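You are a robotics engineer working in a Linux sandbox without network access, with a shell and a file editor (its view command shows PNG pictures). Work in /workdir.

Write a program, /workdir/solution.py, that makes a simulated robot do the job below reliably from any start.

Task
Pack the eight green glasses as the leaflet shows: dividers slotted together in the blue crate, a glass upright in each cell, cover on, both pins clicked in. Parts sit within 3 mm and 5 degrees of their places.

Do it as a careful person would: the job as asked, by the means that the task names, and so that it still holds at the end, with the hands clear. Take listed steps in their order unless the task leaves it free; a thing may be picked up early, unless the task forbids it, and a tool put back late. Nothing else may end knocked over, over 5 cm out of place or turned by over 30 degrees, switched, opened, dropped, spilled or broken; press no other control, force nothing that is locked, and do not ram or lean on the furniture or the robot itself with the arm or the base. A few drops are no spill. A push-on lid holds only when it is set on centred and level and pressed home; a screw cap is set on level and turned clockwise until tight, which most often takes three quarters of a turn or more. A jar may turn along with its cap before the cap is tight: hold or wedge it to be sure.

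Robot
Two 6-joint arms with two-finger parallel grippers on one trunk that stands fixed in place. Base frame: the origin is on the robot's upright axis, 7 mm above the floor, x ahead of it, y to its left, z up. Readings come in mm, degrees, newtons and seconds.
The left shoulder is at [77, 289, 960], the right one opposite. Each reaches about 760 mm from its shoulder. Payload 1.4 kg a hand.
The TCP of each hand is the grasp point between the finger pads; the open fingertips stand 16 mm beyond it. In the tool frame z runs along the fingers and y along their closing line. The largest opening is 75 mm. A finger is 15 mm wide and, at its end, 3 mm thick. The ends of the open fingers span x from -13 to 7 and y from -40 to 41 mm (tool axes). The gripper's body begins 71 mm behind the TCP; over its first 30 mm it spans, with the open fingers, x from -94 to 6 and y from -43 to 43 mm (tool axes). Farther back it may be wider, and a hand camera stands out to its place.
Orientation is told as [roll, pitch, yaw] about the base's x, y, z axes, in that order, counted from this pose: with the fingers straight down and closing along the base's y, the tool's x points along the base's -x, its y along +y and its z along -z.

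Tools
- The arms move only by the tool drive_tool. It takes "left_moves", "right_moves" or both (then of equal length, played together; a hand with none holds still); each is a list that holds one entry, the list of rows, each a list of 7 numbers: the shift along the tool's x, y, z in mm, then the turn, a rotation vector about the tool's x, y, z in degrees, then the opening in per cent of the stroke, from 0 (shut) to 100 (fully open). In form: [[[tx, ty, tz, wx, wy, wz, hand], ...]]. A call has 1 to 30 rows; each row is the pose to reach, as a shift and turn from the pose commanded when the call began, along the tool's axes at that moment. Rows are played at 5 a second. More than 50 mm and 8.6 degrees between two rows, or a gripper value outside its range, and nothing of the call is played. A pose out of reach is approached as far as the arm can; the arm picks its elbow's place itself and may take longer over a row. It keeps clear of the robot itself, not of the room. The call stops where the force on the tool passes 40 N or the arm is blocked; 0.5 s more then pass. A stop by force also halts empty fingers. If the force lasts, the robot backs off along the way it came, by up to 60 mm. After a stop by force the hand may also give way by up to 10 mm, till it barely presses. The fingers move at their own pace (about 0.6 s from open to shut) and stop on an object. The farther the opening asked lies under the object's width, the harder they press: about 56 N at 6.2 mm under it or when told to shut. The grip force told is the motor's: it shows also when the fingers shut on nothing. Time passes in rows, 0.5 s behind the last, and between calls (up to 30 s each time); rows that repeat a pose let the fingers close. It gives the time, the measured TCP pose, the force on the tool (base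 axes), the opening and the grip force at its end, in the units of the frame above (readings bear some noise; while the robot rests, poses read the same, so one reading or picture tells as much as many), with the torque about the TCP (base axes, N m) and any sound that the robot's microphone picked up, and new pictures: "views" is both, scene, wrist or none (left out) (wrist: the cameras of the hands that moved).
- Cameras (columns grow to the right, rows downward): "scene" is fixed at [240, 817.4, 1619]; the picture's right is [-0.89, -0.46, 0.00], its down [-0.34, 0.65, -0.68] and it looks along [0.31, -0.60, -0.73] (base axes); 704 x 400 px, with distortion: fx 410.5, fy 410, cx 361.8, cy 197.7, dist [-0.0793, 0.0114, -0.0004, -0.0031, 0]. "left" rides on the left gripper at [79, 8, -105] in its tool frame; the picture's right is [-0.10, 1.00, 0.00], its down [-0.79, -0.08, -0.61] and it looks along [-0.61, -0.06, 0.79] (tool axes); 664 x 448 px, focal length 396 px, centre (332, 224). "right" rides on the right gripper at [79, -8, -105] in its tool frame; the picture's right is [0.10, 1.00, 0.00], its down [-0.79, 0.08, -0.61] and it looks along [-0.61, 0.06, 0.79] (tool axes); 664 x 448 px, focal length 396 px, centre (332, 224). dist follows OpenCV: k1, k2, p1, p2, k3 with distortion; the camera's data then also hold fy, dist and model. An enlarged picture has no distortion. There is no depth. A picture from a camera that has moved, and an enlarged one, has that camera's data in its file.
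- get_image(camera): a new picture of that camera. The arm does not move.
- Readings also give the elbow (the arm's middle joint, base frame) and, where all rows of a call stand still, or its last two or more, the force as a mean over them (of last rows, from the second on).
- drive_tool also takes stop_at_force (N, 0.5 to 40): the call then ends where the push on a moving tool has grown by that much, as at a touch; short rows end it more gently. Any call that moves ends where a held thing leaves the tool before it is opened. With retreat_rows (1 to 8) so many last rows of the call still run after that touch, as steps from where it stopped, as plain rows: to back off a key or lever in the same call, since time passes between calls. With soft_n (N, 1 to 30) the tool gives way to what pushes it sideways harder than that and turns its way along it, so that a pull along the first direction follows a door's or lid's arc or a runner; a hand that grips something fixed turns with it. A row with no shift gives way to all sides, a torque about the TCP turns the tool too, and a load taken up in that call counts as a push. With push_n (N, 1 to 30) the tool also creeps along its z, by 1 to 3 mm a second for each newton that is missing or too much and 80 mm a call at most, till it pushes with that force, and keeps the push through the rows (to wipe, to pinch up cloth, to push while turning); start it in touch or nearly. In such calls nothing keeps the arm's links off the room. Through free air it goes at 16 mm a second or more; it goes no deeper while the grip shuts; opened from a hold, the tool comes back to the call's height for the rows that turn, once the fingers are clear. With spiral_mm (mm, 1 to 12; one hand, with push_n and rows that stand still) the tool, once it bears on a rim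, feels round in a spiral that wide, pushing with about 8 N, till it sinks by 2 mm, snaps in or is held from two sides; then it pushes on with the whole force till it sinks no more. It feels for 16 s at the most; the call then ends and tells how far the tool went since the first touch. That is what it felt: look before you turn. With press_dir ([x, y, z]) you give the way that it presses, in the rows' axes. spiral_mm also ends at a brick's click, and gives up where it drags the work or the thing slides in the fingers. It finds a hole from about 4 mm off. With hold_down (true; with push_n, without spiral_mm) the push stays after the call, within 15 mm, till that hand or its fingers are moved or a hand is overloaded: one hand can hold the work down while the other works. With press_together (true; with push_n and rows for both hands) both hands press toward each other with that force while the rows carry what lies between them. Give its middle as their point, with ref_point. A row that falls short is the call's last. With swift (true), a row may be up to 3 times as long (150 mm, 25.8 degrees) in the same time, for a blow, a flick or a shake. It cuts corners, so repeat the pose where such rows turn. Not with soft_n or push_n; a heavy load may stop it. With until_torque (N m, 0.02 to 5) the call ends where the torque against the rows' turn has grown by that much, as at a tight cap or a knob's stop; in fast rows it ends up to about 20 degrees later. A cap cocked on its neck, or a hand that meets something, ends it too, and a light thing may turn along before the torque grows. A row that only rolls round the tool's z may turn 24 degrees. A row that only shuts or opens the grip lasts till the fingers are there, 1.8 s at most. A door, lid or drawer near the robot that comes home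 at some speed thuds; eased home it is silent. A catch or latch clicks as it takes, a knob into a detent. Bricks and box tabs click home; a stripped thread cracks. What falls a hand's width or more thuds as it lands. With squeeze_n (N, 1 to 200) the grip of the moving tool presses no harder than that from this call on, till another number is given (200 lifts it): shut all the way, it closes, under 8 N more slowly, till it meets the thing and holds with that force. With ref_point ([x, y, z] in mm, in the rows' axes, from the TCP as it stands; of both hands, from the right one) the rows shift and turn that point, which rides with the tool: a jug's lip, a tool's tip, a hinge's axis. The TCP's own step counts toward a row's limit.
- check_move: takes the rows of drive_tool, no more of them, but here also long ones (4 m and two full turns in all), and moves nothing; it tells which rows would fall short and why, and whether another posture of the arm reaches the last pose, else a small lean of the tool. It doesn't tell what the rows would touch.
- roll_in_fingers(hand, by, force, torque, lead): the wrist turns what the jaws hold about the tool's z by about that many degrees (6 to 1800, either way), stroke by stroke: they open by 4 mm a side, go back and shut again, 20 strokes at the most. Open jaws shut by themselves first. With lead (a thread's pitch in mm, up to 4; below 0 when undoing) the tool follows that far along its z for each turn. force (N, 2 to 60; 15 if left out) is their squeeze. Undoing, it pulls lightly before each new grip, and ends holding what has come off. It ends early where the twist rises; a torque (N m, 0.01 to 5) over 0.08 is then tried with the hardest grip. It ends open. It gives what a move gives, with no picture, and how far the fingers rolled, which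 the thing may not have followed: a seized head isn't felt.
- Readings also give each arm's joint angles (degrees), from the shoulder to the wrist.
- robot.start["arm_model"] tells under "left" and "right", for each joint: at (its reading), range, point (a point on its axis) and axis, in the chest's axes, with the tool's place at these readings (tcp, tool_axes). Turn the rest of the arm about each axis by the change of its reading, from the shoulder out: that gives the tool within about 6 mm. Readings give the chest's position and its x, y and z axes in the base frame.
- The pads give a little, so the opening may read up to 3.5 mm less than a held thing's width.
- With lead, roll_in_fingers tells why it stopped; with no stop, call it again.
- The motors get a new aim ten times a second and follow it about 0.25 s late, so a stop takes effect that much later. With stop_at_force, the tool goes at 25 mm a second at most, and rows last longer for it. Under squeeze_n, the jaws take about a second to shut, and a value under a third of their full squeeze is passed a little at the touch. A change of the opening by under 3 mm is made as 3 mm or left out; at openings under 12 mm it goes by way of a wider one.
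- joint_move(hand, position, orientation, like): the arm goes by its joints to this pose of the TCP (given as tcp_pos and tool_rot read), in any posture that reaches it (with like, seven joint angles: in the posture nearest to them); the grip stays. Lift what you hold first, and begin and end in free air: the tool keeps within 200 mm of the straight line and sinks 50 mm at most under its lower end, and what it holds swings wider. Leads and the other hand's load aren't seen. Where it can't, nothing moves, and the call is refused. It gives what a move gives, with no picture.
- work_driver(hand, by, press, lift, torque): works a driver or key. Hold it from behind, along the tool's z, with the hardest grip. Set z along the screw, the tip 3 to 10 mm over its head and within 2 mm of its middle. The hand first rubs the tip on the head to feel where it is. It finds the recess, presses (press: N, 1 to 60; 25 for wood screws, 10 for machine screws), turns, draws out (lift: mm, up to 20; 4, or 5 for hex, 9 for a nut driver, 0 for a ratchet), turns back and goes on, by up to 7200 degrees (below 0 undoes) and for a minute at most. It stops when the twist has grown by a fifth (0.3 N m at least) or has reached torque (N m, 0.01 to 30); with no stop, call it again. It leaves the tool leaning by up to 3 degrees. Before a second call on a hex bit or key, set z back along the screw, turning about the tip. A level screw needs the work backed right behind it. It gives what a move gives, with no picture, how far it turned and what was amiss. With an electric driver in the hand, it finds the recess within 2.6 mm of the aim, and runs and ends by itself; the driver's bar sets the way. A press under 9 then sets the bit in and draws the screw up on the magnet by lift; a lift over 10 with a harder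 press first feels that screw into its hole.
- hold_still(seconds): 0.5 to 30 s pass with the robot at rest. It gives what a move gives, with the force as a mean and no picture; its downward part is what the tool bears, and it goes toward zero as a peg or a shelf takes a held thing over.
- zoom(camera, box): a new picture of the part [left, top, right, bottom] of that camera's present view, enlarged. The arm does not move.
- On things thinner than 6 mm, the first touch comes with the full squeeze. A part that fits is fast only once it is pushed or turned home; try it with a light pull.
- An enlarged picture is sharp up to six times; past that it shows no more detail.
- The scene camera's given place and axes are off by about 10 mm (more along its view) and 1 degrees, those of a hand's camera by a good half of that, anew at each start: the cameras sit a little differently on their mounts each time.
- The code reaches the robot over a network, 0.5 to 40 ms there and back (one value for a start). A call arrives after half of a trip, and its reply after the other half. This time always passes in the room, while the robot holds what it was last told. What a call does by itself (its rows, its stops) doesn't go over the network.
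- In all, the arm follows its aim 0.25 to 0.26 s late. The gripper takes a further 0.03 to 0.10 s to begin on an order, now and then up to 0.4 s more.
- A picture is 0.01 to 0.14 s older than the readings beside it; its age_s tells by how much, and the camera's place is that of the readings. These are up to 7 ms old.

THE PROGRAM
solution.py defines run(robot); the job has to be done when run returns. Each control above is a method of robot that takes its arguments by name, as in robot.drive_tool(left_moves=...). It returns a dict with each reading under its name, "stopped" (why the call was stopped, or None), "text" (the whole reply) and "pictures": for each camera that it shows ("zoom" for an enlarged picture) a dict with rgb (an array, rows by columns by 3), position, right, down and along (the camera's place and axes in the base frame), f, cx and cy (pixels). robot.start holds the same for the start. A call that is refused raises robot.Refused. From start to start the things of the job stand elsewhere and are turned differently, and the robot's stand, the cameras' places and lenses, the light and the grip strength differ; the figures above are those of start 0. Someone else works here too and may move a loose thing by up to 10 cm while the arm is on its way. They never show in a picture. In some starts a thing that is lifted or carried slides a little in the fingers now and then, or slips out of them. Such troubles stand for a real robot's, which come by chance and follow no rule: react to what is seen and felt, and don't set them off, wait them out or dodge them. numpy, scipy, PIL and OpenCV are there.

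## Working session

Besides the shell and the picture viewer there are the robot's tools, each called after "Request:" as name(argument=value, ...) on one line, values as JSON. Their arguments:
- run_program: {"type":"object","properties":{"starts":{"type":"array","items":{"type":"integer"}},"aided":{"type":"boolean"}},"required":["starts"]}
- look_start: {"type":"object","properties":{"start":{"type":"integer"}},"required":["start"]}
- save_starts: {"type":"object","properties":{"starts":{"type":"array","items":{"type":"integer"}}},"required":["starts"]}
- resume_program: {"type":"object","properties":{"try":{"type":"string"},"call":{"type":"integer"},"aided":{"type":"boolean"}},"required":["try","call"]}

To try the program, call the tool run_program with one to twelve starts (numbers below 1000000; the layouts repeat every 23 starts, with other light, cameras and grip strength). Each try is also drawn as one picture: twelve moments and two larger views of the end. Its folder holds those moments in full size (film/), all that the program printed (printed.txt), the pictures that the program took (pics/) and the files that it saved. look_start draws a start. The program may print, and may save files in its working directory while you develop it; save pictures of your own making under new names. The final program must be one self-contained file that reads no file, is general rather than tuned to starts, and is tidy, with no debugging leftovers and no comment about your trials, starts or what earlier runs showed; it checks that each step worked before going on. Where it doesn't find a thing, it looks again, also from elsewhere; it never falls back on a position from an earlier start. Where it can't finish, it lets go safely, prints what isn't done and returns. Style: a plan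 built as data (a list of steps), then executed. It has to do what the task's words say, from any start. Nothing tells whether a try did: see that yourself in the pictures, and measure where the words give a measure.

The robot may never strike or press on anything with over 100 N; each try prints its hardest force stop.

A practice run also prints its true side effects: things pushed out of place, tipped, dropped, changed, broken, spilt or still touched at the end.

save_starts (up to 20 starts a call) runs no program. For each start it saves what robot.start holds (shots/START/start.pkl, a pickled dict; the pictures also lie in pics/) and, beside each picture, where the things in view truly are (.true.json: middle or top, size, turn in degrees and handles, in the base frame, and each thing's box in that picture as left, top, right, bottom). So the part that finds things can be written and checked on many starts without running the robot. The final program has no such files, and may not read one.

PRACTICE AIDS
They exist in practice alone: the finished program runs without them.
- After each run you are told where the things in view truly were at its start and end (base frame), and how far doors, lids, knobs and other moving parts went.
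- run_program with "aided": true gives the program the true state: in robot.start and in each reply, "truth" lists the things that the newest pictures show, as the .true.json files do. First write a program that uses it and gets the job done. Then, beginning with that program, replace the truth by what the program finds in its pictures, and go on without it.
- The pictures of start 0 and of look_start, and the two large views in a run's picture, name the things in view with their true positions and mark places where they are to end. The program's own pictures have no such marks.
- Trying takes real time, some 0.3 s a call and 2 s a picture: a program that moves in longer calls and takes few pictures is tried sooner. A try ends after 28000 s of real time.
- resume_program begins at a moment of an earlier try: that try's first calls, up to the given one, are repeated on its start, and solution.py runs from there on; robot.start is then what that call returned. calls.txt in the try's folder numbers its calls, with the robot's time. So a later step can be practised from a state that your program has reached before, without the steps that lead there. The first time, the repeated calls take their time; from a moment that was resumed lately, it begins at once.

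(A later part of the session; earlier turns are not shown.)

```bash
cd /workdir && cat src/c_vision.py src/h_scene.py
```

```text
# ---------------------------------------------------------------- pictures

Fit = namedtuple('Fit', 'frame share count spread')


class Picture:
    """A white-balanced picture from a hand's camera, whose pose in the room is `eye`."""

    def __init__(self, data, eye, gains):
        self.rgb = np.asarray(data['rgb'])
        self.focal, self.centre = data['f'], np.array([data['cx'], data['cy']]) - 0.5
        self.eye, self.gains = eye, np.float32(gains)
        self.clear = np.zeros(self.rgb.shape[:2], np.uint8)
        self.clear[3:-3, 3:-3] = 1

    def project(self, points):
        seen = apply(inverse(self.eye), points)
        return seen[..., :2] / np.maximum(seen[..., 2:], 5.0) * self.focal + self.centre

    def rays(self, pixels):
        flat = (np.asarray(pixels, float) - self.centre) / self.focal
        return unit(np.concatenate([flat, np.ones_like(flat[..., :1])], -1) @ self.eye[:3, :3].T)

    def hide(self, hulls, margin=5):
        """Marks what lies behind these convex bodies as not seen."""
        for hull in hulls:
            outline = cv2.convexHull(np.round(self.project(hull)).astype(np.int32))
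            cv2.fillConvexPoly(self.clear, outline, 0)
            cv2.polylines(self.clear, [outline], True, 0, 2 * margin)

    def without(self, hulls):
        other = copy.copy(self)
        other.clear = self.clear.copy()
        other.hide(hulls)
        return other

    def scale(self, point):
        """Pixels to a millimetre at this point."""
        return self.focal / max(np.linalg.norm(point - self.eye[:3, 3]), 60)

    def sees(self, points):
        return sample(self.clear, self.project(points), cv2.INTER_NEAREST) > 0

    def colours(self, pixels):
        """Red, green, blue and the glasses' tint at these pixels."""
        rgb = sample(as_float(self), pixels)
        red, green, blue = np.moveaxis(np.log(rgb + 10), -1, 0)
        return np.concatenate([rgb, 200 * np.clip(green - np.maximum(red, (red + blue) / 2), 0, 1)[..., None]], -1)


@lru_cache(maxsize=6)
def as_float(picture):
    return picture.rgb * picture.gains


@lru_cache(maxsize=40)
def mask(picture, colour):
    """Where the picture has this colour."""
    red, green, blue = cv2.split(cv2.log(cv2.GaussianBlur(as_float(picture), (0, 0), 0.8) + 10))
    if colour == 'blue':
        found = (blue - red > 0.33) & (blue - green > 0.13)
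    elif colour == 'yellow':
        found = (green - blue > 0.36) & (red - green > -0.09) & (red - green < 0.45)
    elif colour == 'red':
        found = (red - green > 0.5) & (green - blue < 0.3)
    elif colour == 'teal':
        found = (green - red > 0.3) & (green - blue < 0.35 * (green - red)) & (blue - green < 0.1)
    else:
        found = (green - red > 0.1) & (green - (red + blue) / 2 > 0.09) & (green - blue > 0.35 * (green - red))
    return found.astype(np.uint8)


def sample(image, pixels, how=cv2.INTER_LINEAR):
    pixels = np.asarray(pixels, np.float32)
    if not pixels.size:
        return np.zeros(pixels.shape[:-1] + image.shape[2:], image.dtype)
    rows = pixels.reshape(len(pixels) if pixels.ndim > 2 else 1, -1, 2)
    return cv2.remap(image, rows, None, how).reshape(pixels.shape[:-1] + image.shape[2:])


def seek_edges(picture, shape, frame, reach):
    """Looks across each visible edge of the shape for that edge in the picture.

    Gives the points whose edge was found, its pixel, normal and cue there, and how many were sought.
    """
    edges = shape(apply(inverse(frame), picture.eye[:3, 3]))
    edges = keep(edges, picture.sees(apply(frame, edges.points)))
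    if len(edges.cue) < 4:
        return None
    pixels = picture.project(apply(frame, edges.points))
    along = unit(picture.project(apply(frame, edges.points + 0.1 * edges.along)) - pixels)
    normal = along[:, ::-1] * [-1, 1]
    normal[((picture.project(apply(frame, edges.points + 0.1 * edges.side)) - pixels) * normal).sum(1) < 0] *= -1
    rim = int(np.clip(3.6 * picture.focal / np.linalg.norm(apply(frame, edges.points[0]) - picture.eye[:3, 3]), 4, 14))
    offsets = np.arange(-round(2 * reach) - rim, round(2 * reach) + rim + 1) / 2
    spots = pixels[:, None] + normal[:, None] * offsets[:, None]
    profile = sum(picture.colours(spots + k * along[:, None]) for k in (-1.2, 0, 1.2)) / 3

    level = profile[..., :3].mean((1, 2), keepdims=True) + 1
    profile[..., :3] = (profile[..., :3] / level) ** 2.2 * level / 2.2  # blur is even only in linear light

    def moved(by):
        return profile[:, rim + by:profile.shape[1] - rim + by]

    step = moved(2) - moved(-2)
    strength = np.einsum('nmc,nc->nm', step, CUE_WEIGHTS[edges.cue])
    strength[edges.cue == ANY] = np.linalg.norm(step[edges.cue == ANY, :, :3], axis=2)
    if RIM in edges.cue:
        core = np.mean([moved(k) for k in range(-(rim // 3), rim // 3 + 1)], 0)
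        strength[edges.cue == RIM] = (core - (moved(rim) + moved(-rim)) / 2)[edges.cue == RIM, :, 3]
    offsets = offsets[rim:-rim]
    middle = strength[:, 1:-1]
    peaks = (middle >= strength[:, :-2]) & (middle > strength[:, 2:]) & (middle > 7)
    merit = np.sqrt(np.where(peaks, middle, 0)) * np.exp(-0.5 * (offsets[1:-1] / reach) ** 2)
    outside = np.einsum('nmc,nc->nm', moved(-4), CUE_WEIGHTS[edges.cue] * (edges.cue == YELLOW)[:, None])
    merit /= 1 + (np.maximum(outside[:, 1:-1], 0) / 15) ** 2
    found = np.flatnonzero(peaks.any(1))
    best = merit[found].argmax(1) + 1
    before, top, after = (strength[found, best + k] for k in (-1, 0, 1))
    offset = offsets[best] + 0.25 * (before - after) / (before - 2 * top + after)
    return (edges.points[found], pixels[found] + normal[found] * offset[:, None], normal[found],
            edges.cue[found], len(pixels))


def nudge(change):
    return pose(change[:3], turn(change[3:]))


def difference(frame, other):
    """Shift and turn that lead from one frame to the other, in the first one's axes."""
    step = inverse(frame) @ other
    return np.r_[step[:3, 3], np.degrees(cv2.Rodrigues(step[:3, :3])[0].ravel())]


def misfit(picture, frame, points, pixels, normal):
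    """How far the edges lie from where they were found, and how that changes with the frame."""
    local = inverse(picture.eye) @ frame
    seen = apply(local, points)
    scale = picture.focal / seen[:, 2:]
    error = ((pixels - seen[:, :2] * scale - picture.centre) * normal).sum(1)
    slope = np.c_[normal, -(normal * seen[:, :2]).sum(1) / seen[:, 2]] * scale @ local[:3, :3]
    return error, np.c_[slope, np.radians(np.cross(points, slope))]


def fit(pictures, shape, guess, freedom, reaches=(12, 7, 4, 2.5), start=None):
    """Moves the shape onto its edges in the pictures; `freedom` is how far the guess may be off."""
    frame = guess if start is None else start
    prior = np.diag(1 / np.square([*freedom, 0.25]))  # the last unknown is how far edges bleed, in pixels
    for reach in reaches:
        found = [(p, seek_edges(p, shape, frame, reach)) for p in pictures]
        found = [(p, edges) for p, edges in found if edges]
        if not found:
            return Fit(guess, 0.0, 0, np.linalg.inv(prior)[:6, :6])
        signed, bleed = np.concatenate([edges[3] != ANY for _, edges in found]), 0.0
        for _ in range(4):
            error, slope = map(np.concatenate, zip(*(misfit(p, frame, *edges[:3]) for p, edges in found)))
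            slope, left = np.c_[slope, signed], error - bleed * signed
            weighted = slope.T / (1 + (3 * left / reach) ** 2) ** 2 * (2.5 / reach) ** 2
            spread = np.linalg.inv(weighted @ slope + prior)
            *change, bleed = spread @ (weighted @ error - prior @ np.r_[difference(guess, frame), 0])
            frame = frame @ nudge(change)
    count = int((abs(left) < 0.4 * reach).sum())
    return Fit(frame, count / sum(edges[4] for _, edges in found), count, spread[:6, :6])


def refit(picture, shape, guess, slack, freedom, jumps=(), margin=0.06):
    """Fits a shape whose edges may be `slack` mm from the guess; a jump away from it has to gain by the margin."""
    reach = max(slack * picture.scale(guess[:3, 3]), 4)
    reaches = np.geomspace(reach, 2.5, 2 + int(2 * math.log(reach / 2.5)))
    first = fit([picture], shape, guess, freedom, reaches)
    others = [fit([picture], shape, guess @ jump, freedom, reaches) for jump in jumps if first.share < 0.97 - margin]
    better = [other for other in others if other.share > first.share + margin and other.count > first.count]
    return max(better, key=lambda found: found.share, default=first)

# ---------------------------------------------------------------- getting to know the scene

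CRATE_POINTS = np.array([(x, y, LEDGE) for x in np.linspace(-1, 1, 7) * CRATE_LENGTH for y in (-CRATE_WIDTH, CRATE_WIDTH)])
SIDES = np.array([(0, 0, 0), (-0.35, 0, 0), (0.2, 0.3, 0), (0.2, -0.3, 0)])
SURVEY = [(340, 0), (560, 0), (560, 220), (340, 220), (320, 440), (540, 440)]
REST = {'left': forward('left', [75, 5, 100, 75, 0, 0]), 'right': forward('right', [-75, 5, 100, 75, 0, 0])}


class Scout:
    """Keeps the bench up to date with the hands' cameras."""

    def __init__(self, robot):
        self.robot = robot
        self.arms = {hand: Arm(robot, hand) for hand in HANDS}
        self.bench = Bench()
        self.busy = None

    def use(self, hand):
        """The arm that works next; the other one goes to rest."""
        arm = self.arms[hand]
        if self.busy not in (None, arm):
            self.rest(self.busy)
        self.busy = arm
        return arm

    def rest(self, arm):
        self.bench.travel(arm, arm.tool_at(backward(arm.hand, REST[arm.hand])[0]))
        self.busy = None

    def wake(self):
        for arm in self.arms.values():
            arm.relax()
            self.rest(arm)

    def search_crate(self, arm, near=None):
        spots = [(450, 0), (450, 220), (450, -220), (350, 0), (560, 0), (400, 400), (400, -400)]
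        for x, y in ([] if near is None else [near[:2, 3]]) + spots:
            picture = self.bench.look(arm, apply(shift(x, y, self.bench.table) @ spin(z=90), CRATE_POINTS), (430,))
            found = find_crate(picture, self.bench.table, self.bench.crate_shape(), 6)
            if found:
                return picture, found
        raise Trouble('the crate is not to be seen')

    def calibrate(self, arm, near=None):
        """Looks at the crate from many sides to learn where this hand and its camera truly are."""
        picture, found = self.search_crate(arm, near)
        fingers, sightings, visited, refused = False, [], [], 0
        for _ in range(30):
            if found:
                seen = inverse(picture.eye) @ found.frame
                fingers = fingers or arm.find_fingers()
                crate = levelled(found.frame)
            if found and fingers:
                sightings.append(arm.sighting(seen, found.spread))
                crate, misses = arm.calibrate(sightings)
                if len(sightings) > 5 and misses.max() > 9:
                    del sightings[misses.argmax()]
                    refused += 1
                    if refused % 3 == 0:  # the crate has been moved meanwhile
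                        sightings, crate = [], levelled(found.frame)
                elif len(sightings) == 10:
                    return crate
            visited.append(arm.joints)
            tools, joints, share, _ = self.bench.views(arm, apply(crate, CRATE_POINTS), (250, 310, 380),
                                                       leans=(0, 15, 30, 42))
            novelty = np.min([np.linalg.norm((joints - old) * [2, 1, 0.7, 1, 1, 0.4], axis=1) for old in visited], 0)
            merit = novelty + 150 * np.minimum(share, 0.85) - 0.25 * abs(joints - arm.joints).max(1)
            self.bench.travel(arm, tools[merit.argmax()])
            picture = arm.picture()
            found = fit([picture], EMPTY_CRATE, crate, (8, 8, 8, 2, 2, 2), (8, 5, 3.5, 2.5, 2.5))
            if found.share < 0.8:
                found = find_crate(picture, crate[2, 3], EMPTY_CRATE, 4)
        raise Trouble(f'the {arm.hand} arm could not be calibrated')

    def get_ready(self):
        """Calibrates both arms and gives them one room, in which they see the crate at the same place."""
        self.wake()
        crates = {}
        for hand in HANDS:
            crates[hand] = self.calibrate(self.use(hand), crates.get('left'))
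        for hand in HANDS * 2:
            now = facing(levelled(self.search_crate(self.use(hand), crates[hand])[1].frame), crates[hand])
            if np.hypot(*(apply(now, CRATE_POINTS) - apply(crates[hand], CRATE_POINTS)).T[:2]).max() < 6:
                break
            crates[hand] = now
        place = (crates['left'][:3, 3] + crates['right'][:3, 3]) / 2
        crate = pose(place, crates['left'][:3, :3]) @ spin(z=wrap(heading(crates['right']) - heading(crates['left']), 180) / 2)
        for hand, arm in self.arms.items():
            arm.room = facing(crate, crates[hand]) @ inverse(crates[hand])
        self.bench.table, self.bench.things = place[2], [Thing(CRATE, crate)]
        self.bench.unseen(place[0] + 40)
        return True

    def sweep(self, hand, height, spots):
        """Pictures of this hand's side of the bench; a spot is how far ahead, and how far beside the crate."""
        arm = self.use(hand)
        arm.grip(0)
        for ahead, beside in spots:
            middle = (ahead, self.bench.crate.frame[1, 3] + beside * np.sign(ARM_FOOT[hand][1]), self.bench.table)
            points = lattice(*box(0.3 * height, 0.3 * height, 0, 0), 50) + middle
            if len(self.bench.views(arm, points, (height,), pixel=(0, -55))[0]):
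                yield self.bench.look(arm, points, (height,), pixel=(0, -55))

    def survey(self):
        bench = self.bench
        albums = [list(self.sweep(hand, 440, SURVEY)) for hand in HANDS]
        for kind in FINDERS:
            bench.things += find(kind, albums[0] + albums[1], bench.table, bench.things)[:kind.count]
        for kind in (LONG, SHORT, COVER, GLASS):
            self.search(kind)
        bench.map_table(albums)
        return True

    def search(self, kind):
        """Looks where a thing fell, then all over the bench from nearer and nearer, till none of its kind is missing."""
        def looks():
            if kind in bench.fallen:
                points = lattice(*box(90, 90, 0, 0), 45) + [*bench.fallen[kind][:2], bench.table + 30]
                arm = self.use('left' if bench.fallen[kind][1] > 0 else 'right')
                arm.opening = STROKE
                yield from (bench.look(arm, points, (330, 380), UP + side) for side in SIDES)
            for height, hand in itertools.product((380, 290), HANDS[::-1] if kind.round else HANDS):
                yield from self.sweep(hand, height, [(ahead, beside + height - 380) for beside in range(0, 700, 170)
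                                                     for ahead in (260, 440, 620)[::1 if beside % 340 else -1]])

        bench = self.bench
        for picture in looks() if bench.missing(kind) else ():
            self.review(picture, kind)
            if not bench.missing(kind):
                break

    def review(self, picture, kind, focus=None):
        """Updates the loose things of a kind from a picture, which may have been aimed at one of them."""
        bench, unseen, new = self.bench, self.bench.loose(kind), []
        for found in find(kind, [picture], bench.table, [thing for thing in bench.things if thing not in unseen]):
            same = [thing for thing in unseen if thing.is_at(found)]
            if not same:
                new.append(found)
                continue
            unseen.remove(same[0])
            if same[0] is focus or picture.sees(found.hull).mean() > 0.9:
                same[0].frame = found.frame
        for found in new:
            moved = [thing for thing in unseen if thing is not focus and np.linalg.norm(thing.middle - found.middle) < 130]
            if moved and not bench.missing(kind) and picture.sees(found.hull).mean() > 0.7:
                gone = max(moved, key=lambda thing: picture.sees(thing.hull).mean())
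                unseen.remove(gone)
                bench.things.remove(gone)
            if bench.missing(kind):
                bench.things.append(found)
        if kind in bench.fallen and bench.missing(kind):
            rest = picture.without([thing.hull for thing in bench.things if FINDERS.get(thing.kind) is FINDERS[kind]])
            bench.things += find(kind, [rest], bench.table, bench.things, find_fallen)[:1]

    def inspect(self, arm, thing):
        """Looks closely at a loose thing and at what lies around it; tells whether it is still there."""
        bench, kind, arm.opening = self.bench, thing.kind, STROKE
        distance = 190 + 0.4 * np.ptp(kind.hull[:, 0])
        for side in np.roll(SIDES, -thing.looks, 0)[:3]:
            picture = bench.look(arm, thing.hull, (distance, distance + 50), thing.best_side(ARM_FOOT[arm.hand]) + side)
            thing.looks += 1
            if any(map(thing.is_at, find(kind, [picture], bench.table))) or self.see_thing(picture, thing, 6, 0.7):
                break
        else:
            bench.lose(thing, thing.frame)
        for other in FINDERS:
            if any(gaps(blocks_of(other, near.frame), as_balls(thing.hull)[None])[0] < 110
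                   for near in bench.loose(other)) or (other, kind) == (HOLDER, PIN):
                self.review(picture, other, thing)
        return thing in bench.things

    def see_thing(self, picture, thing, slack, least=0.55):
        """Updates a thing's pose from a picture; tells whether it is within `slack` mm of where it was."""
        kind = thing.kind
        if kind is CRATE or thing.seat is not None:
            return self.see_crate(self.busy, picture, slack, least)
        centre = pose(kind.middle)
        turns = [1.2, 1.2, 0.01] if kind.round else [0.2, 0.1, 0.4]
        aside = ring([(0, 1.4 * slack), (0, 2.4 * slack)]) @ picture.eye[:3, :3].T @ thing.frame[:3, :3]
        jumps = [pose(spot) for spot in aside] + [shift(x) for x in (-9, -5, 5, 9) if slack > 4]
        found = refit(picture, kind.centred(thing.frame), thing.frame @ centre, slack,
                      np.array([1, 1, 1, *turns]) * slack / 2, jumps, 0.08 if slack > 4 else 0.2)
        if found.share < least or found.count < 30 * least:
            return False
        thing.frame = found.frame @ inverse(centre)
        return True

    def see_crate(self, arm, picture, slack, least=0.55):
        """Updates the crate's pose from a picture; tells whether it is within `slack` mm of where it was."""
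        hulls = [apply(arm.tool @ arm.hold, arm.held.kind.opaque)] if arm.held else []
        jumps = [pose(spot) for spot in ring([(0, min(2 * slack, 9))]) if slack > 1]
        found = refit(picture.without(hulls), self.bench.crate_shape(), self.bench.crate.frame, slack,
                      np.array([1, 1, 1, 0.2, 0.2, 0.3]) * slack / 2, jumps)
        if found.share < least or found.count < 45 * least:
            return False
        self.bench.set_crate(found.frame)
        return True

    def locate_crate(self, arm):
        """Finds the crate anew, wherever it may be; gives the picture that shows it."""
        crate = self.bench.crate
        picture = self.bench.look(arm, apply(crate.frame, CRATE_POINTS), (290, 350))
        if not self.see_crate(arm, picture, 10, 0.7):
            picture, found = self.search_crate(arm, crate.frame)
            self.bench.set_crate(found.frame)
        return picture

    def seat_seen(self, picture, thing):
        """Where the picture shows a packed thing, in the crate's frame, or None."""
        kind, crate = thing.kind, self.bench.crate.frame
        found = refit(picture, kind.seated, thing.frame, 5, kind.play, kind.perches)
        if found.share < 0.5 or found.count < (22 if kind is GLASS else 10):
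            return None
        if kind is COVER:
            crate = shift(z=self.bench.table - crate[2, 3]) @ levelled(crate)
            crate = refit(picture, CRATE_FLANGES, crate, 4, (2, 2, 1, 0.4, 0.4, 0.7)).frame
        return inverse(crate) @ found.frame

    def confirm(self, arm, thing, picture=None):
        """Gives the frame in which a packed thing is seen. If it sits amiss, that is noted; if it is not seen, it is lost."""
        def looks():
            yield from [picture] if picture else []
            for side in SIDES:
                arm.opening = STROKE
                look = self.bench.look(arm, thing.hull, (250, 300), thing.best_side(ARM_FOOT[arm.hand]) + side)
                yield look if self.see_crate(arm, look, 7) else self.locate_crate(arm)

        seen, amiss = None, False
        for look in looks():
            seen = self.seat_seen(look, thing)
            if seen is not None:
                miss = np.linalg.norm(difference(thing.seat, seen).reshape(2, 3), axis=1).max()
                amiss = thing.kind is not PIN and miss > thing.leeway
                if look is not picture or not amiss:
                    break
        if seen is None:
            self.bench.lose(thing, thing.frame)
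            raise Trouble(f'the {thing.kind.name} does not show in its seat')
        if amiss:
            thing.seat, thing.frame = seen, self.bench.crate.frame @ seen
        thing.leeway += 0.2
        return self.bench.crate.frame @ seen
```

```bash
cd /workdir && cat src/d_arm.py src/f_bench.py src/j_run.py
```

```text
# ---------------------------------------------------------------- one arm

class Trouble(Exception):
    """A step did not go as planned."""


STIFFNESS = np.radians([80.0, 80.0, 80.0, 10.0, 10.0, 10.0])  # N m per degree
FRICTION = np.array([0.24, 0.33, 0.22, 0.16, 0.18, 0.18])  # degrees by which each joint trails its command
PLAY = 0.14  # degrees to either side by which the first joint's motor turns before the arm follows
# What makes the hand lie elsewhere than it is read: the foot's shift and tilt, the joints' offsets,
# the sag of three joints under their load, the first joint's play and the fingers' seat.
USUAL_ERRORS = np.r_[np.zeros(11), 0.03, 0.05, 0.25, -1.0, np.zeros(6)]
ERROR_SPREAD = np.r_[[5.0] * 3, [0.6] * 2, [1.0] * 3, [3.0] * 3, 0.02, 0.03, 0.15, 0.25, [1.0] * 3, [0.4] * 3]
Sighting = namedtuple('Sighting', 'joints lag crate weight')


def weight_torques(hand, joints):
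    """The arm's own weight on shoulder, elbow and wrist, in N m."""
    _, at, axes = chain(hand, joints)
    places = np.array([(at[1] + at[2]) / 2, (at[2] + at[3]) / 2, 0.25 * at[3] + 0.75 * at[4] - 55 * axes[4],
                       at[4] + 55 * axes[5]])
    weights = np.array([1.47, 0.98, 0.47, 1.1]) * 0.00981
    out = np.array([axes[1, 1], -axes[1, 0], 0.0])
    return np.array([weights[k:] @ (places[k:] - at[k + 1]) @ out for k in range(3)])


def true_pose(hand, joints, lag, errors):
    true = joints + errors[5:11] + np.clip(lag, -0.35, 0.35) * np.r_[errors[14], [-0.08] * 5]
    true[1:4] += errors[11:14] * weight_torques(hand, joints)
    foot = pose(ARM_FOOT[hand] + errors[:3], turn((errors[3], errors[4], 0))) @ pose(-ARM_FOOT[hand])
    return foot @ forward(hand, true) @ nudge(errors[15:])


def camera_pose(data):
    left, _, right = np.linalg.svd(np.array([data['right'], data['down'], data['along']]).T)
    return pose(data['position'], left @ right)


def eased(length):
    """Shares of a way that is `length` full rows long, with a gentle start and end."""
    steps = np.r_[0.4, np.ones(max(0, math.ceil(length - 1.1))), 0.5, 0.2] if length > 0.6 else np.ones(1)
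    return np.cumsum(steps) / steps.sum()


class Arm:
    """Moves one hand to true poses in the room and takes its pictures."""

    def __init__(self, robot, hand):
        self.robot, self.hand = robot, hand
        self.errors, self.room = USUAL_ERRORS.copy(), np.eye(4)
        self.heard, self.bearing = '', 0.0
        self.read(robot.start)
        self.aim, self.opening = self.reading, self.width
        self.told_mount = inverse(self.reading) @ camera_pose(robot.start['pictures'][hand])
        self.mount = self.told_mount
        self.greys = []
        self.held = None
        self.grasp = self.hold = np.eye(4)  # the held thing's pose in the hand: as last seen well, and as last seen

    def read(self, reply):
        self.reading = pose(reply[self.hand + '_tcp_pos'], axes_of(reply[self.hand + '_tool_rot']))
        self.width = reply[self.hand + '_gripper_width']
        self.posture = reply[self.hand + '_joint angles']
        self.heard += reply.get('text', '')
        self.bearing = np.clip(self.bearing, self.joints[0] - PLAY, self.joints[0] + PLAY)

    @property
    def joints(self):
        return backward(self.hand, self.reading)[0]

    @property
    def lag(self):
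        """How far the first joint trails its motor, and the other motors their commands."""
        joints = self.joints
        return np.r_[joints[0] - self.bearing, backward(self.hand, self.aim)[0][1:] - joints[1:]]

    @property
    def tool(self):
        return self.room @ true_pose(self.hand, self.joints, self.lag, self.errors)

    @property
    def holding(self):
        return self.held is not None and self.width > 0.4 * self.held.kind.widths.min()

    def tool_at(self, joints):
        return self.room @ true_pose(self.hand, joints, np.zeros(6), self.errors)

    def reach(self, tools):
        """Roughly the joints for many true poses, and the room left to the arm's limits."""
        foot = self.room @ pose(ARM_FOOT[self.hand] + self.errors[:3], turn((*self.errors[3:5], 0)))
        offsets = self.errors[5:11] + np.r_[0, self.errors[11:14] * [10, 5, 0.5], 0, 0]
        return backward(self.hand, pose(ARM_FOOT[self.hand]) @ inverse(foot) @ tools, offsets)

    def joints_for(self, goal):
        joints = self.reach(goal)[0]
        for _ in range(3):
            joints = joints + self.reach(goal)[0] - self.reach(self.tool_at(joints))[0]
        return joints

    def relax(self):
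        """Commands the pose at which the hand is; after that the commanded pose is known exactly."""
        self.aim = self.reading
        with contextlib.suppress(self.robot.Refused):
            self.read(self.robot.joint_move(hand=self.hand, position=self.aim[:3, 3].tolist(),
                                            orientation=rpy_of(self.aim).tolist(), like=list(self.posture)))

    def play(self, aims, **options):
        """Commands these poses, one to a row."""
        path = [self.aim]
        for aim in aims:
            start, step = path[-1], difference(path[-1], aim)
            parts = max(1, math.ceil(max(np.linalg.norm(step[:3]) / 48, np.linalg.norm(step[3:]) / 8.3)))
            path += [start @ nudge(step * (k + 1) / parts) for k in range(parts)]
        opening = float(np.clip(100 * self.opening / STROKE, 0, 100))
        for first in range(1, len(path), 30):
            rows = [difference(self.aim, aim).tolist() + [opening] for aim in path[first:first + 30]]
            reply = self.robot.drive_tool(**{self.hand + '_moves': [rows]}, **options)
            self.read(reply)
            self.aim = path[first:first + 30][-1]
            if reply['stopped'] or 'out of reach' in reply['text']:
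                self.relax()
            if reply['stopped']:
                raise Trouble(f'the {self.hand} arm was stopped: {reply["stopped"]}')

    def give(self, joints, force, point=(0, 0, 0)):
        """How far the commands must lead the joints for this point of the tool to exert that force."""
        tool, at, axes = chain(self.hand, joints)
        return np.cross(axes, apply(tool, point) - at) @ force / 1000 / STIFFNESS

    def follow(self, way, **options):
        if self.held:
            middle = apply(self.hold, self.held.kind.middle)
            way = [joints + self.give(joints, UP * self.held.kind.weight, middle) for joints in way]
        self.play([forward(self.hand, joints) for joints in way], **options)

    def slide(self, goal, pace=12.0):
        """Goes straight to a true pose, `pace` mm a row, leading each joint by its friction."""
        start = self.tool
        step = difference(start, goal)
        length = max(np.linalg.norm(step[:3]) / pace, np.linalg.norm(step[3:]) / 5)
        way = np.array([self.joints_for(start @ nudge(step * share)) for share in (0, *eased(length))])
        self.follow(way[1:] + np.clip((way[1:] - way[0]) / 0.1, -1, 1) * FRICTION)

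    def misses(self, goal):
        """How far the hand, or each point of what it holds, is from where it would be at this pose."""
        points = apply(self.hold, self.held.kind.hull) if self.held else [(0, 0, 10)]
        return apply(goal, points) - apply(self.tool, points)

    def near(self, goal, within):
        misses = self.misses(goal)
        return np.hypot(*misses.T[:2]).max() < within and abs(misses[:, 2].mean()) < 1.5 * within

    def settle(self, goal, within=0.8, pace=12.0):
        """Goes to a true pose in free air until it is that near to it."""
        extra = np.zeros(3)
        for attempt in range(7):
            if self.near(goal, within + 0.08 * attempt):
                break
            extra += 0.4 * np.clip(self.misses(goal).mean(0), -3, 3) * (attempt > 0)
            self.slide(pose(extra) @ goal, pace)

    def home_in(self, see_goal, within):
        """Looks and corrects until a picture shows the hand at the goal that `see_goal` finds in it."""
        for attempt in range(4):
            goal = see_goal(self.picture())
            if self.near(goal, within * (1.2 + 0.3 * attempt)):
                break
            self.settle(goal, within)
            if not self.near(goal, within + 2):  # something is in the way
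                break

    def press(self, force, over=None):
        """Presses straight down with about this force, where the hand is or else right over that pose."""
        joints = self.joints if over is None else self.joints_for(shift(z=(self.tool - over)[2, 3]) @ over)
        lead = self.give(joints, -UP * force, (0, 0, 10))
        start, end = backward(self.hand, self.aim)[0], joints + lead + np.clip(lead, -FRICTION, FRICTION)
        self.follow([start + (end - start) * share for share in (*eased(abs(end - start).max() / 1.2), 1)])

    def grip(self, width, **options):
        rows = 2 + int(abs(width - self.width) / 20)
        self.opening = width
        self.play([self.aim] * rows, **options)

    def picture(self):
        data = self.robot.get_image(camera=self.hand)['pictures'][self.hand]
        self.reading = camera_pose(data) @ inverse(self.told_mount)
        grey = np.median(np.asarray(data['rgb'])[-10:, 260:400].reshape(-1, 3), 0) + 1.0  # the gripper's body
        self.greys.append(grey / grey.mean())
        picture = Picture(data, self.tool @ self.mount, 1 / np.median(self.greys, 0))
        picture.hide([apply(self.tool, hull) for hull in gripper_hulls(self.width)])
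        return picture

    def find_fingers(self):
        """Learns from the open fingers' outline how the camera sits on the hand."""
        picture = self.picture()
        picture.eye, picture.clear[:] = self.told_mount, 1
        edges = finger_edges(self.width)
        for offset in sorted(lattice(*box(15, 15, -10, 10), 5), key=np.linalg.norm):
            guess = pose(self.told_mount[:3, :3] @ (offset * [1, 1, 2]))
            found = fit([picture], lambda eye: edges, guess, (8, 8, 8, 0.3, 0.3, 0.3), (16, 10, 6, 3, 2))
            if found.share > 0.82:
                self.mount = inverse(found.frame) @ self.told_mount
                return True
        return False

    def sighting(self, seen, spread):
        """A record of the crate's pose in the camera's frame, from where the arm is now."""
        spread = spread * 0.5 + np.diag([0.3, 0.3, 0.3, 0.06, 0.06, 0.06]) ** 2
        return Sighting(self.joints, self.lag, self.mount @ seen, np.linalg.cholesky(np.linalg.inv(spread)).T)

    def calibrate(self, sightings):
        """Finds the arm's errors with which all sightings show one level crate; gives it and their misses."""
        def seen(errors):
            return [true_pose(self.hand, s.joints, s.lag, errors) @ s.crate for s in sightings]

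        first = levelled(seen(self.errors)[-1])

        def crate(x):
            return first @ nudge([*x[-4:-1], 0, 0, x[-1]])

        def misses(x):
            return [difference(facing(crate(x), frame), frame) for frame in seen(USUAL_ERRORS + x[:-4] * ERROR_SPREAD)]

        def cost(x):
            return np.concatenate([s.weight @ miss for s, miss in zip(sightings, misses(x))] + [x[:-4]])

        def lengths(costs):
            return np.linalg.norm(costs[:6 * len(sightings)].reshape(-1, 6), axis=1)

        x = np.r_[(self.errors - USUAL_ERRORS) / ERROR_SPREAD, np.zeros(4)]
        for robust in (False, False, True, True):
            now = cost(x)
            slopes = np.array([(cost(x + step) - now) / 0.01 for step in 0.01 * np.eye(len(x))]).T
            trust = np.ones(len(now))
            if robust:
                trust[:6 * len(sightings)] = np.repeat(1 / np.hypot(1, lengths(now) / 5), 6)
            x -= np.linalg.lstsq(slopes * trust[:, None], now * trust, rcond=None)[0]
        self.errors = USUAL_ERRORS + x[:-4] * ERROR_SPREAD
        return crate(x), lengths(cost(x))

# ---------------------------------------------------------------- the bench and the ways over it

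Block = namedtuple('Block', 'frame half round skin', defaults=(0.0,))


def block(frame, low, high, is_round=False):
    low, high = np.array(low, float), np.array(high, float)
    return Block(frame @ pose((low + high) / 2), (high - low) / 2, is_round)


def blocks_of(kind, frame):
    return [block(frame, low, high, kind.round) for low, high in kind.bulk]


ROBOT_TOP = block(np.eye(4), (-100, -435, 800), (146, 435, 895))._replace(skin=26.0)


def gaps(blocks, balls):
    """For each group of balls (x, y, z, radius), its distance from the nearest block."""
    points = np.ascontiguousarray(balls[..., :3].reshape(-1, 3).T)
    least = np.full(points.shape[1], 200.0)
    frames = np.reshape([part.frame for part in blocks], (-1, 4, 4))
    halves = np.reshape([part.half for part in blocks], (-1, 3))
    apart = np.maximum(points.min(1) - frames[:, :3, 3], frames[:, :3, 3] - points.max(1))
    near = (apart < np.einsum('nij,nj->ni', abs(frames[:, :3, :3]), halves) + 80).all(1)
    for frame, half, is_round, skin in itertools.compress(blocks, near):
        beyond = abs(frame[:3, :3].T @ (points - frame[:3, 3:]))
        if is_round:
            beyond[0], beyond[1] = np.sqrt(beyond[0] ** 2 + beyond[1] ** 2), 0
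        beyond -= half[:, None]
        least = np.minimum(least, np.sqrt((np.maximum(beyond, 0) ** 2).sum(0)) + np.minimum(beyond.max(0), 0) - skin)
    return (least.reshape(balls.shape[:-1]) - balls[..., 3]).min(-1)


def balls_at(frames, balls):
    """The balls as they lie at each of many frames."""
    points = balls[..., :3] @ frames[:, :3, :3].transpose(0, 2, 1) + frames[:, None, :3, 3]
    return np.concatenate([points, np.broadcast_to(balls[..., 3:], points.shape[:2] + (1,))], -1)


def as_balls(points, radius=0.0):
    return np.c_[points, np.full(len(points), radius)]


def wrist_balls(hand, tools):
    palm = tools[:, :3, 3] - TOOL_SIDE * tools[:, :3, 0] - TOOL_LENGTH * tools[:, :3, 2]
    return as_balls(palm - 62 * unit(np.cross(np.cross(UP, palm - ARM_FOOT[hand]), tools[:, :3, 2])), 38)[:, None]


class Bench:
    """What is known of the table and the things on it."""

    def __init__(self):
        self.table = ARM_FOOT['left'][2] - 220.0  # only to aim the first looks; then it is measured
        self.things = []
        self.clutter = []
        self.fallen = {}  # for each kind, from where the last thing fell
        self.stood, self.spots = [], []  # on the boards: where glasses stood, and where things can be set down
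        self.bare = np.zeros(COARSE.xy.shape[:2])  # how far the table is bare around each cell
        self.unseen(480.0)

    def unseen(self, middle):
        """Until the things are found, the hands keep well over the table and away from its back."""
        level = shift(z=self.table)
        self.clutter = [block(level, (150, -900, 0), (1000, 900, 95)),
                        block(level, (middle + 170, -900, 0), (1200, 900, 330))]

    def of(self, *kinds):
        return [thing for thing in self.things if thing.kind in kinds]

    def missing(self, kind):
        return kind.count - len(self.of(kind))

    def loose(self, kind):
        return [thing for thing in self.of(kind) if thing.seat is None]

    @property
    def crate(self):
        return self.of(CRATE)[0]

    @property
    def packed(self):
        return [thing for thing in self.things if thing.seat is not None]

    def vacant(self, kind):
        return [seat for seat in SEATS[kind] if not any(thing.is_in(seat) for thing in self.of(kind))]

    def strays(self, kind):
        """The things of this kind that are in or on the crate, but not properly in a seat."""
        return [thing for thing in self.of(kind) if not any(thing.is_in(seat) for seat in SEATS[kind])
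                and (abs(apply(inverse(self.crate.frame), thing.middle)[:2]) < [CRATE_LENGTH, CRATE_WIDTH]).all()]

    def crate_shape(self):
        """What shows of the crate as it is packed by now."""
        if not self.packed:
            return EMPTY_CRATE
        covers = [placed(COVER.shape, thing.seat) for thing in self.packed if thing.kind is COVER]
        dividers = [placed(thing.kind.seated, thing.seat) for thing in self.packed if thing.kind in (LONG, SHORT)]
        return together([CRATE_FLANGES, *covers] if covers else [CRATE_RIM, *dividers])

    def set_crate(self, frame):
        self.crate.frame = facing(frame, self.crate.frame)
        for thing in self.packed:
            thing.frame = self.crate.frame @ thing.seat

    def vacate(self, thing):
        """Notes where a board is flat, as a thing is lifted off it."""
        height = thing.frame[2, 3] - self.table - BOARD
        if tilt(thing.frame) < 3 and abs(height) < 3.5:
            frame = shift(z=-height) @ levelled(thing.frame)
            if thing.kind is COVER:
                self.spots += list(apply(frame, lattice(*box(100, 25, 0, 0), 50)))
            if thing.kind is GLASS:
                self.spots += [(frame[:3, 3] + a + b) / 3 for a, b in itertools.combinations(self.stood, 2)]
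                self.stood.append(frame[:3, 3])

    def lose(self, thing, frame):
        """Notes that a thing has fallen from this frame."""
        if thing.kind is CRATE:
            self.set_crate(shift(z=self.table - frame[2, 3]) @ levelled(frame))
        else:
            self.things.remove(thing)
        self.fallen[thing.kind] = apply(frame, thing.kind.middle)

    @property
    def fixed(self):
        return [ROBOT_TOP, block(shift(z=self.table), (100, -1000, -40), (1200, 1000, 0))] + self.clutter

    def blocks(self, skip=()):
        if any(thing and thing.kind is CRATE for thing in skip):
            skip = [*skip, *self.packed]
        return [part for thing in self.things if thing not in skip for part in blocks_of(thing.kind, thing.frame)]

    def clearance(self, arm, tools):
        """How far hand, wrist and load stay from everything else at each of these poses."""
        balls = gripper_balls(max(arm.width, arm.opening))
        if arm.held:
            balls = np.r_[balls, as_balls(apply(arm.hold, arm.held.kind.hull))]
        return gaps(self.fixed + self.blocks([arm.held]),
                    np.concatenate([balls_at(tools, balls), wrist_balls(arm.hand, tools)], 1))

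    def travel(self, arm, goal):
        """Takes the hand to a true pose, in an arc over whatever is in the way."""
        start, end = backward(arm.hand, arm.aim)[0], arm.joints_for(goal)
        time = np.linspace(0, 1, 41)[:, None]
        options = []
        for arc in (0, 4, 9, 15, 23):
            share = np.clip((time - 0.1) / 0.8, 0, 1) if arc else time
            rise = np.sin(np.pi / 2 * np.clip(3 * np.minimum(time, 1 - time), 0, 1))
            way = start + (end - start) * share ** 2 * (3 - 2 * share) + arc * rise * [0, -1, 0, 1, 0, 0]
            way = np.clip(way, np.minimum(JOINT_LOW, np.minimum(start, end)), np.maximum(JOINT_HIGH, np.maximum(start, end)))
            tools = np.array([arm.tool_at(joints) for joints in way])
            free = self.clearance(arm, tools)
            gone = np.r_[0, np.cumsum(np.linalg.norm(np.diff(tools[:, :3, 3], axis=0), axis=1))]
            wanted = np.minimum(22, np.minimum(free[0] + 0.3 * gone, free[-1] + 0.3 * (gone[-1] - gone)) - 3)
            options.append(((wanted - free).max(), arc, way, tools))
            if options[-1][0] <= 0:
                break
        _, _, way, tools = min(options, key=lambda option: option[0] + 0.1 * option[1])
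        steps = np.array([difference(a, b) for a, b in zip(tools, tools[1:])])
        rows = np.maximum(np.linalg.norm(steps[:, :3], axis=1) / (30 if arm.held else 42),
                          np.linalg.norm(steps[:, 3:], axis=1) / 8)
        rows = np.r_[0, np.cumsum(rows + 1e-6)]
        arm.follow([[np.interp(share * rows[-1], rows, joint) for joint in way.T] for share in eased(rows[-1])]
                   + [end])

    def views(self, arm, points, distances, direction=UP, leans=(0, 12, 24, 36), pixel=(0, -95)):
        """Free tool poses that look at the points: the poses, their joints, the share seen and the lean."""
        target = np.mean(points, 0)
        sight = unit([*pixel, 396.0])
        aiming = pose(axes=Rotation.align_vectors([-UP], [sight])[0].as_matrix()) @ inverse(arm.mount)
        base = pose(target, Rotation.align_vectors([unit(direction)], [UP])[0].as_matrix())
        rolls = np.array([spin(z=roll) for roll in range(0, 360, 15)])
        seats = [(lean, base @ spin(z=around) @ spin(y=lean) @ shift(z=distance)) for distance in distances
                 for lean in leans for around in range(0, 360, 45 if lean else 360)]
        tools = np.concatenate([seat @ rolls @ aiming for _, seat in seats])
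        lean = np.repeat([lean for lean, _ in seats], len(rolls))
        joints, room = arm.reach(tools)
        good = np.flatnonzero((room > 4) & (abs(joints[:, 0]) < 95) & (joints[:, 1] > -25) & (joints[:, 2] < 140))
        if len(good):
            good = good[self.clearance(arm, tools[good]) > 22]
        return tools[good], joints[good], self.shares(arm, tools[good], points), lean[good]

    @staticmethod
    def shares(arm, tools, points):
        """How many of the points the hand's camera sees from each of these poses."""
        blank = Picture({'rgb': np.zeros((448, 664, 3), np.uint8), 'f': 396.0, 'cx': 332, 'cy': 224}, arm.mount, 1)
        load = [apply(arm.hold, arm.held.kind.opaque)] if arm.held else []
        blank.hide(gripper_hulls(arm.width if arm.held else arm.opening) + load, 12)
        blank.clear[:14] = 0
        return blank.sees((points - tools[:, None, :3, 3]) @ tools[:, :3, :3]).mean(-1)

    def look(self, arm, points, distances, direction=UP, **options):
        """A picture of the points from the handiest place that shows them well."""
        tools, joints, share, lean = self.views(arm, points, distances, direction, **options)
        if not len(tools):
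            raise Trouble(f'the {arm.hand} hand finds no place to look from')
        self.travel(arm, tools[np.argmin(0.3 * lean - 60 * share + 0.08 * abs(joints - arm.joints).max(1))])
        return arm.picture()

    def peek(self, arm, tool, points, aside=0):
        """A picture of the points from near this pose, or so far to its side, with the hand turned as it is there."""
        shifts = np.array([(x, y, z) for x in range(-160, 161, 32) for y in range(-160, 161, 32) for z in (0, 40)])
        tools = np.array([pose(offset) for offset in shifts]) @ tool
        merit = 600 * np.minimum(self.shares(arm, tools, points), 0.7) - np.linalg.norm(shifts, axis=1)
        merit += 2 * np.minimum(abs(shifts @ tool[:3, 1]), aside)
        merit -= 1000 * (arm.reach(tools)[1] < 0.5) + 20 * np.maximum(12 - self.clearance(arm, tools), 0)
        self.travel(arm, tools[merit.argmax()])
        return arm.picture()

    def map_table(self, albums):
        """Finds from each hand's pictures where the table is bare, and where a cloth lies on it."""
        def beside(thing):
            return (abs(apply(inverse(levelled(thing.frame)), COARSE.level(0))[..., :2]) - thing.kind.hull.max(0)[:2]).max(-1)

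        around = beside(self.crate)
        bare, cloth = np.zeros((2,) + around.shape)
        for pictures in albums:
            flats = []
            for picture in pictures:
                teal, seen = COARSE.flatten(picture, mask(picture, 'teal'), self.table + 30)
                cloth += teal - 0.5 * seen
                red, green, blue = cv2.split(cv2.log(cv2.GaussianBlur(as_float(picture), (0, 0), 1.5) + 10))
                crate, seen = COARSE.flatten(picture, mask(picture, 'blue'), self.table)
                tints = [COARSE.flatten(picture, image, self.table)[0] for image in (blue - red, blue - green, -green)]
                flats.append((np.stack(tints, -1), (seen > 0.99) & (crate < 0.01)))
            usual = np.median(np.concatenate([flat[seen & (around > 4) & (around < 40)] for flat, seen in flats]), 0)
            for flat, seen in flats:
                bare += seen * ((abs(flat - usual - [0.05, 0.03, 0.1]) < [0.1, 0.065, 0.4]).all(-1) - 0.45)
        bare = ndimage.binary_closing(ndimage.binary_opening(bare > 0) | (around < 4), iterations=2)
        for thing in self.of(COVER, LONG, SHORT):  # their board is nearly of the table's colour
            bare &= beside(thing) > (18 if thing.kind is COVER else 60)
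        labels, _ = ndimage.label(bare)
        self.bare = ndimage.distance_transform_edt(labels == labels.flat[around.argmin()]) * COARSE.cell
        cloth = ndimage.binary_opening(ndimage.binary_closing(cloth > 0, iterations=3), iterations=4)
        self.clutter = [self.backdrop()]
        for heap, height in ((cloth, 60), (ndimage.binary_erosion(cloth, iterations=6), 125)):
            for row in range(0, len(heap), 7):
                for part in ndimage.find_objects(np.uint8(heap[row:row + 7])):
                    cells = COARSE.xy[row:row + 7][part]
                    self.clutter.append(block(shift(z=self.table), (*cells[0, 0] - 2, 0), (*cells[-1, -1] + 2, height)))

    def backdrop(self):
        """What stands behind the things is not known, so the hands keep out of there."""
        yaw = np.median([wrap(heading(thing.frame), 180) for thing in self.of(LONG, SHORT, COVER)] or [0])
        frame = shift(z=self.table) @ spin(z=yaw)
        depth = max(apply(inverse(frame), thing.hull)[:, 0].max() for thing in self.of(CRATE, COVER, LONG, GLASS))
        return block(frame, (depth + 65, -1200, 0), (1400, 1200, 330))


# ---------------------------------------------------------------- the plan
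# Each step is repeated until it tells that it is done.

PLAN = [
    ('calibrate the arms', Packer.get_ready),
    ('find the parts', Packer.survey),
    ('slot the long divider into the crate', Packer.fill, LONG),
    ('slot the short dividers onto it', Packer.fill, SHORT),
    ('stand a glass in each cell', Packer.fill, GLASS),
    ('put the cover on', Packer.fill, COVER),
    ('click both pins in', Packer.fill, PIN),
    ('take the hands away', Packer.clear_hands),
]


def perform(packer, action, *arguments):
    """Tells whether the step got done."""
    mishaps = 0
    for _ in range(36):
        try:
            if mishaps:
                packer.recover()
            if action(packer, *arguments):
                return True
            mishaps = 0
        except Exception as trouble:  # whatever it is, the hand is freed and the step is tried again
            print(trouble)
            mishaps += 1
            if mishaps == 6:
                break
    return False


def run(robot):
    packer = Packer(robot)
    for number, (_, *step) in enumerate(PLAN):
        if not perform(packer, *step):
            perform(packer, Packer.clear_hands)
            print('Not done:', '; '.join(name for name, *_ in PLAN[number:]))
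            return
```

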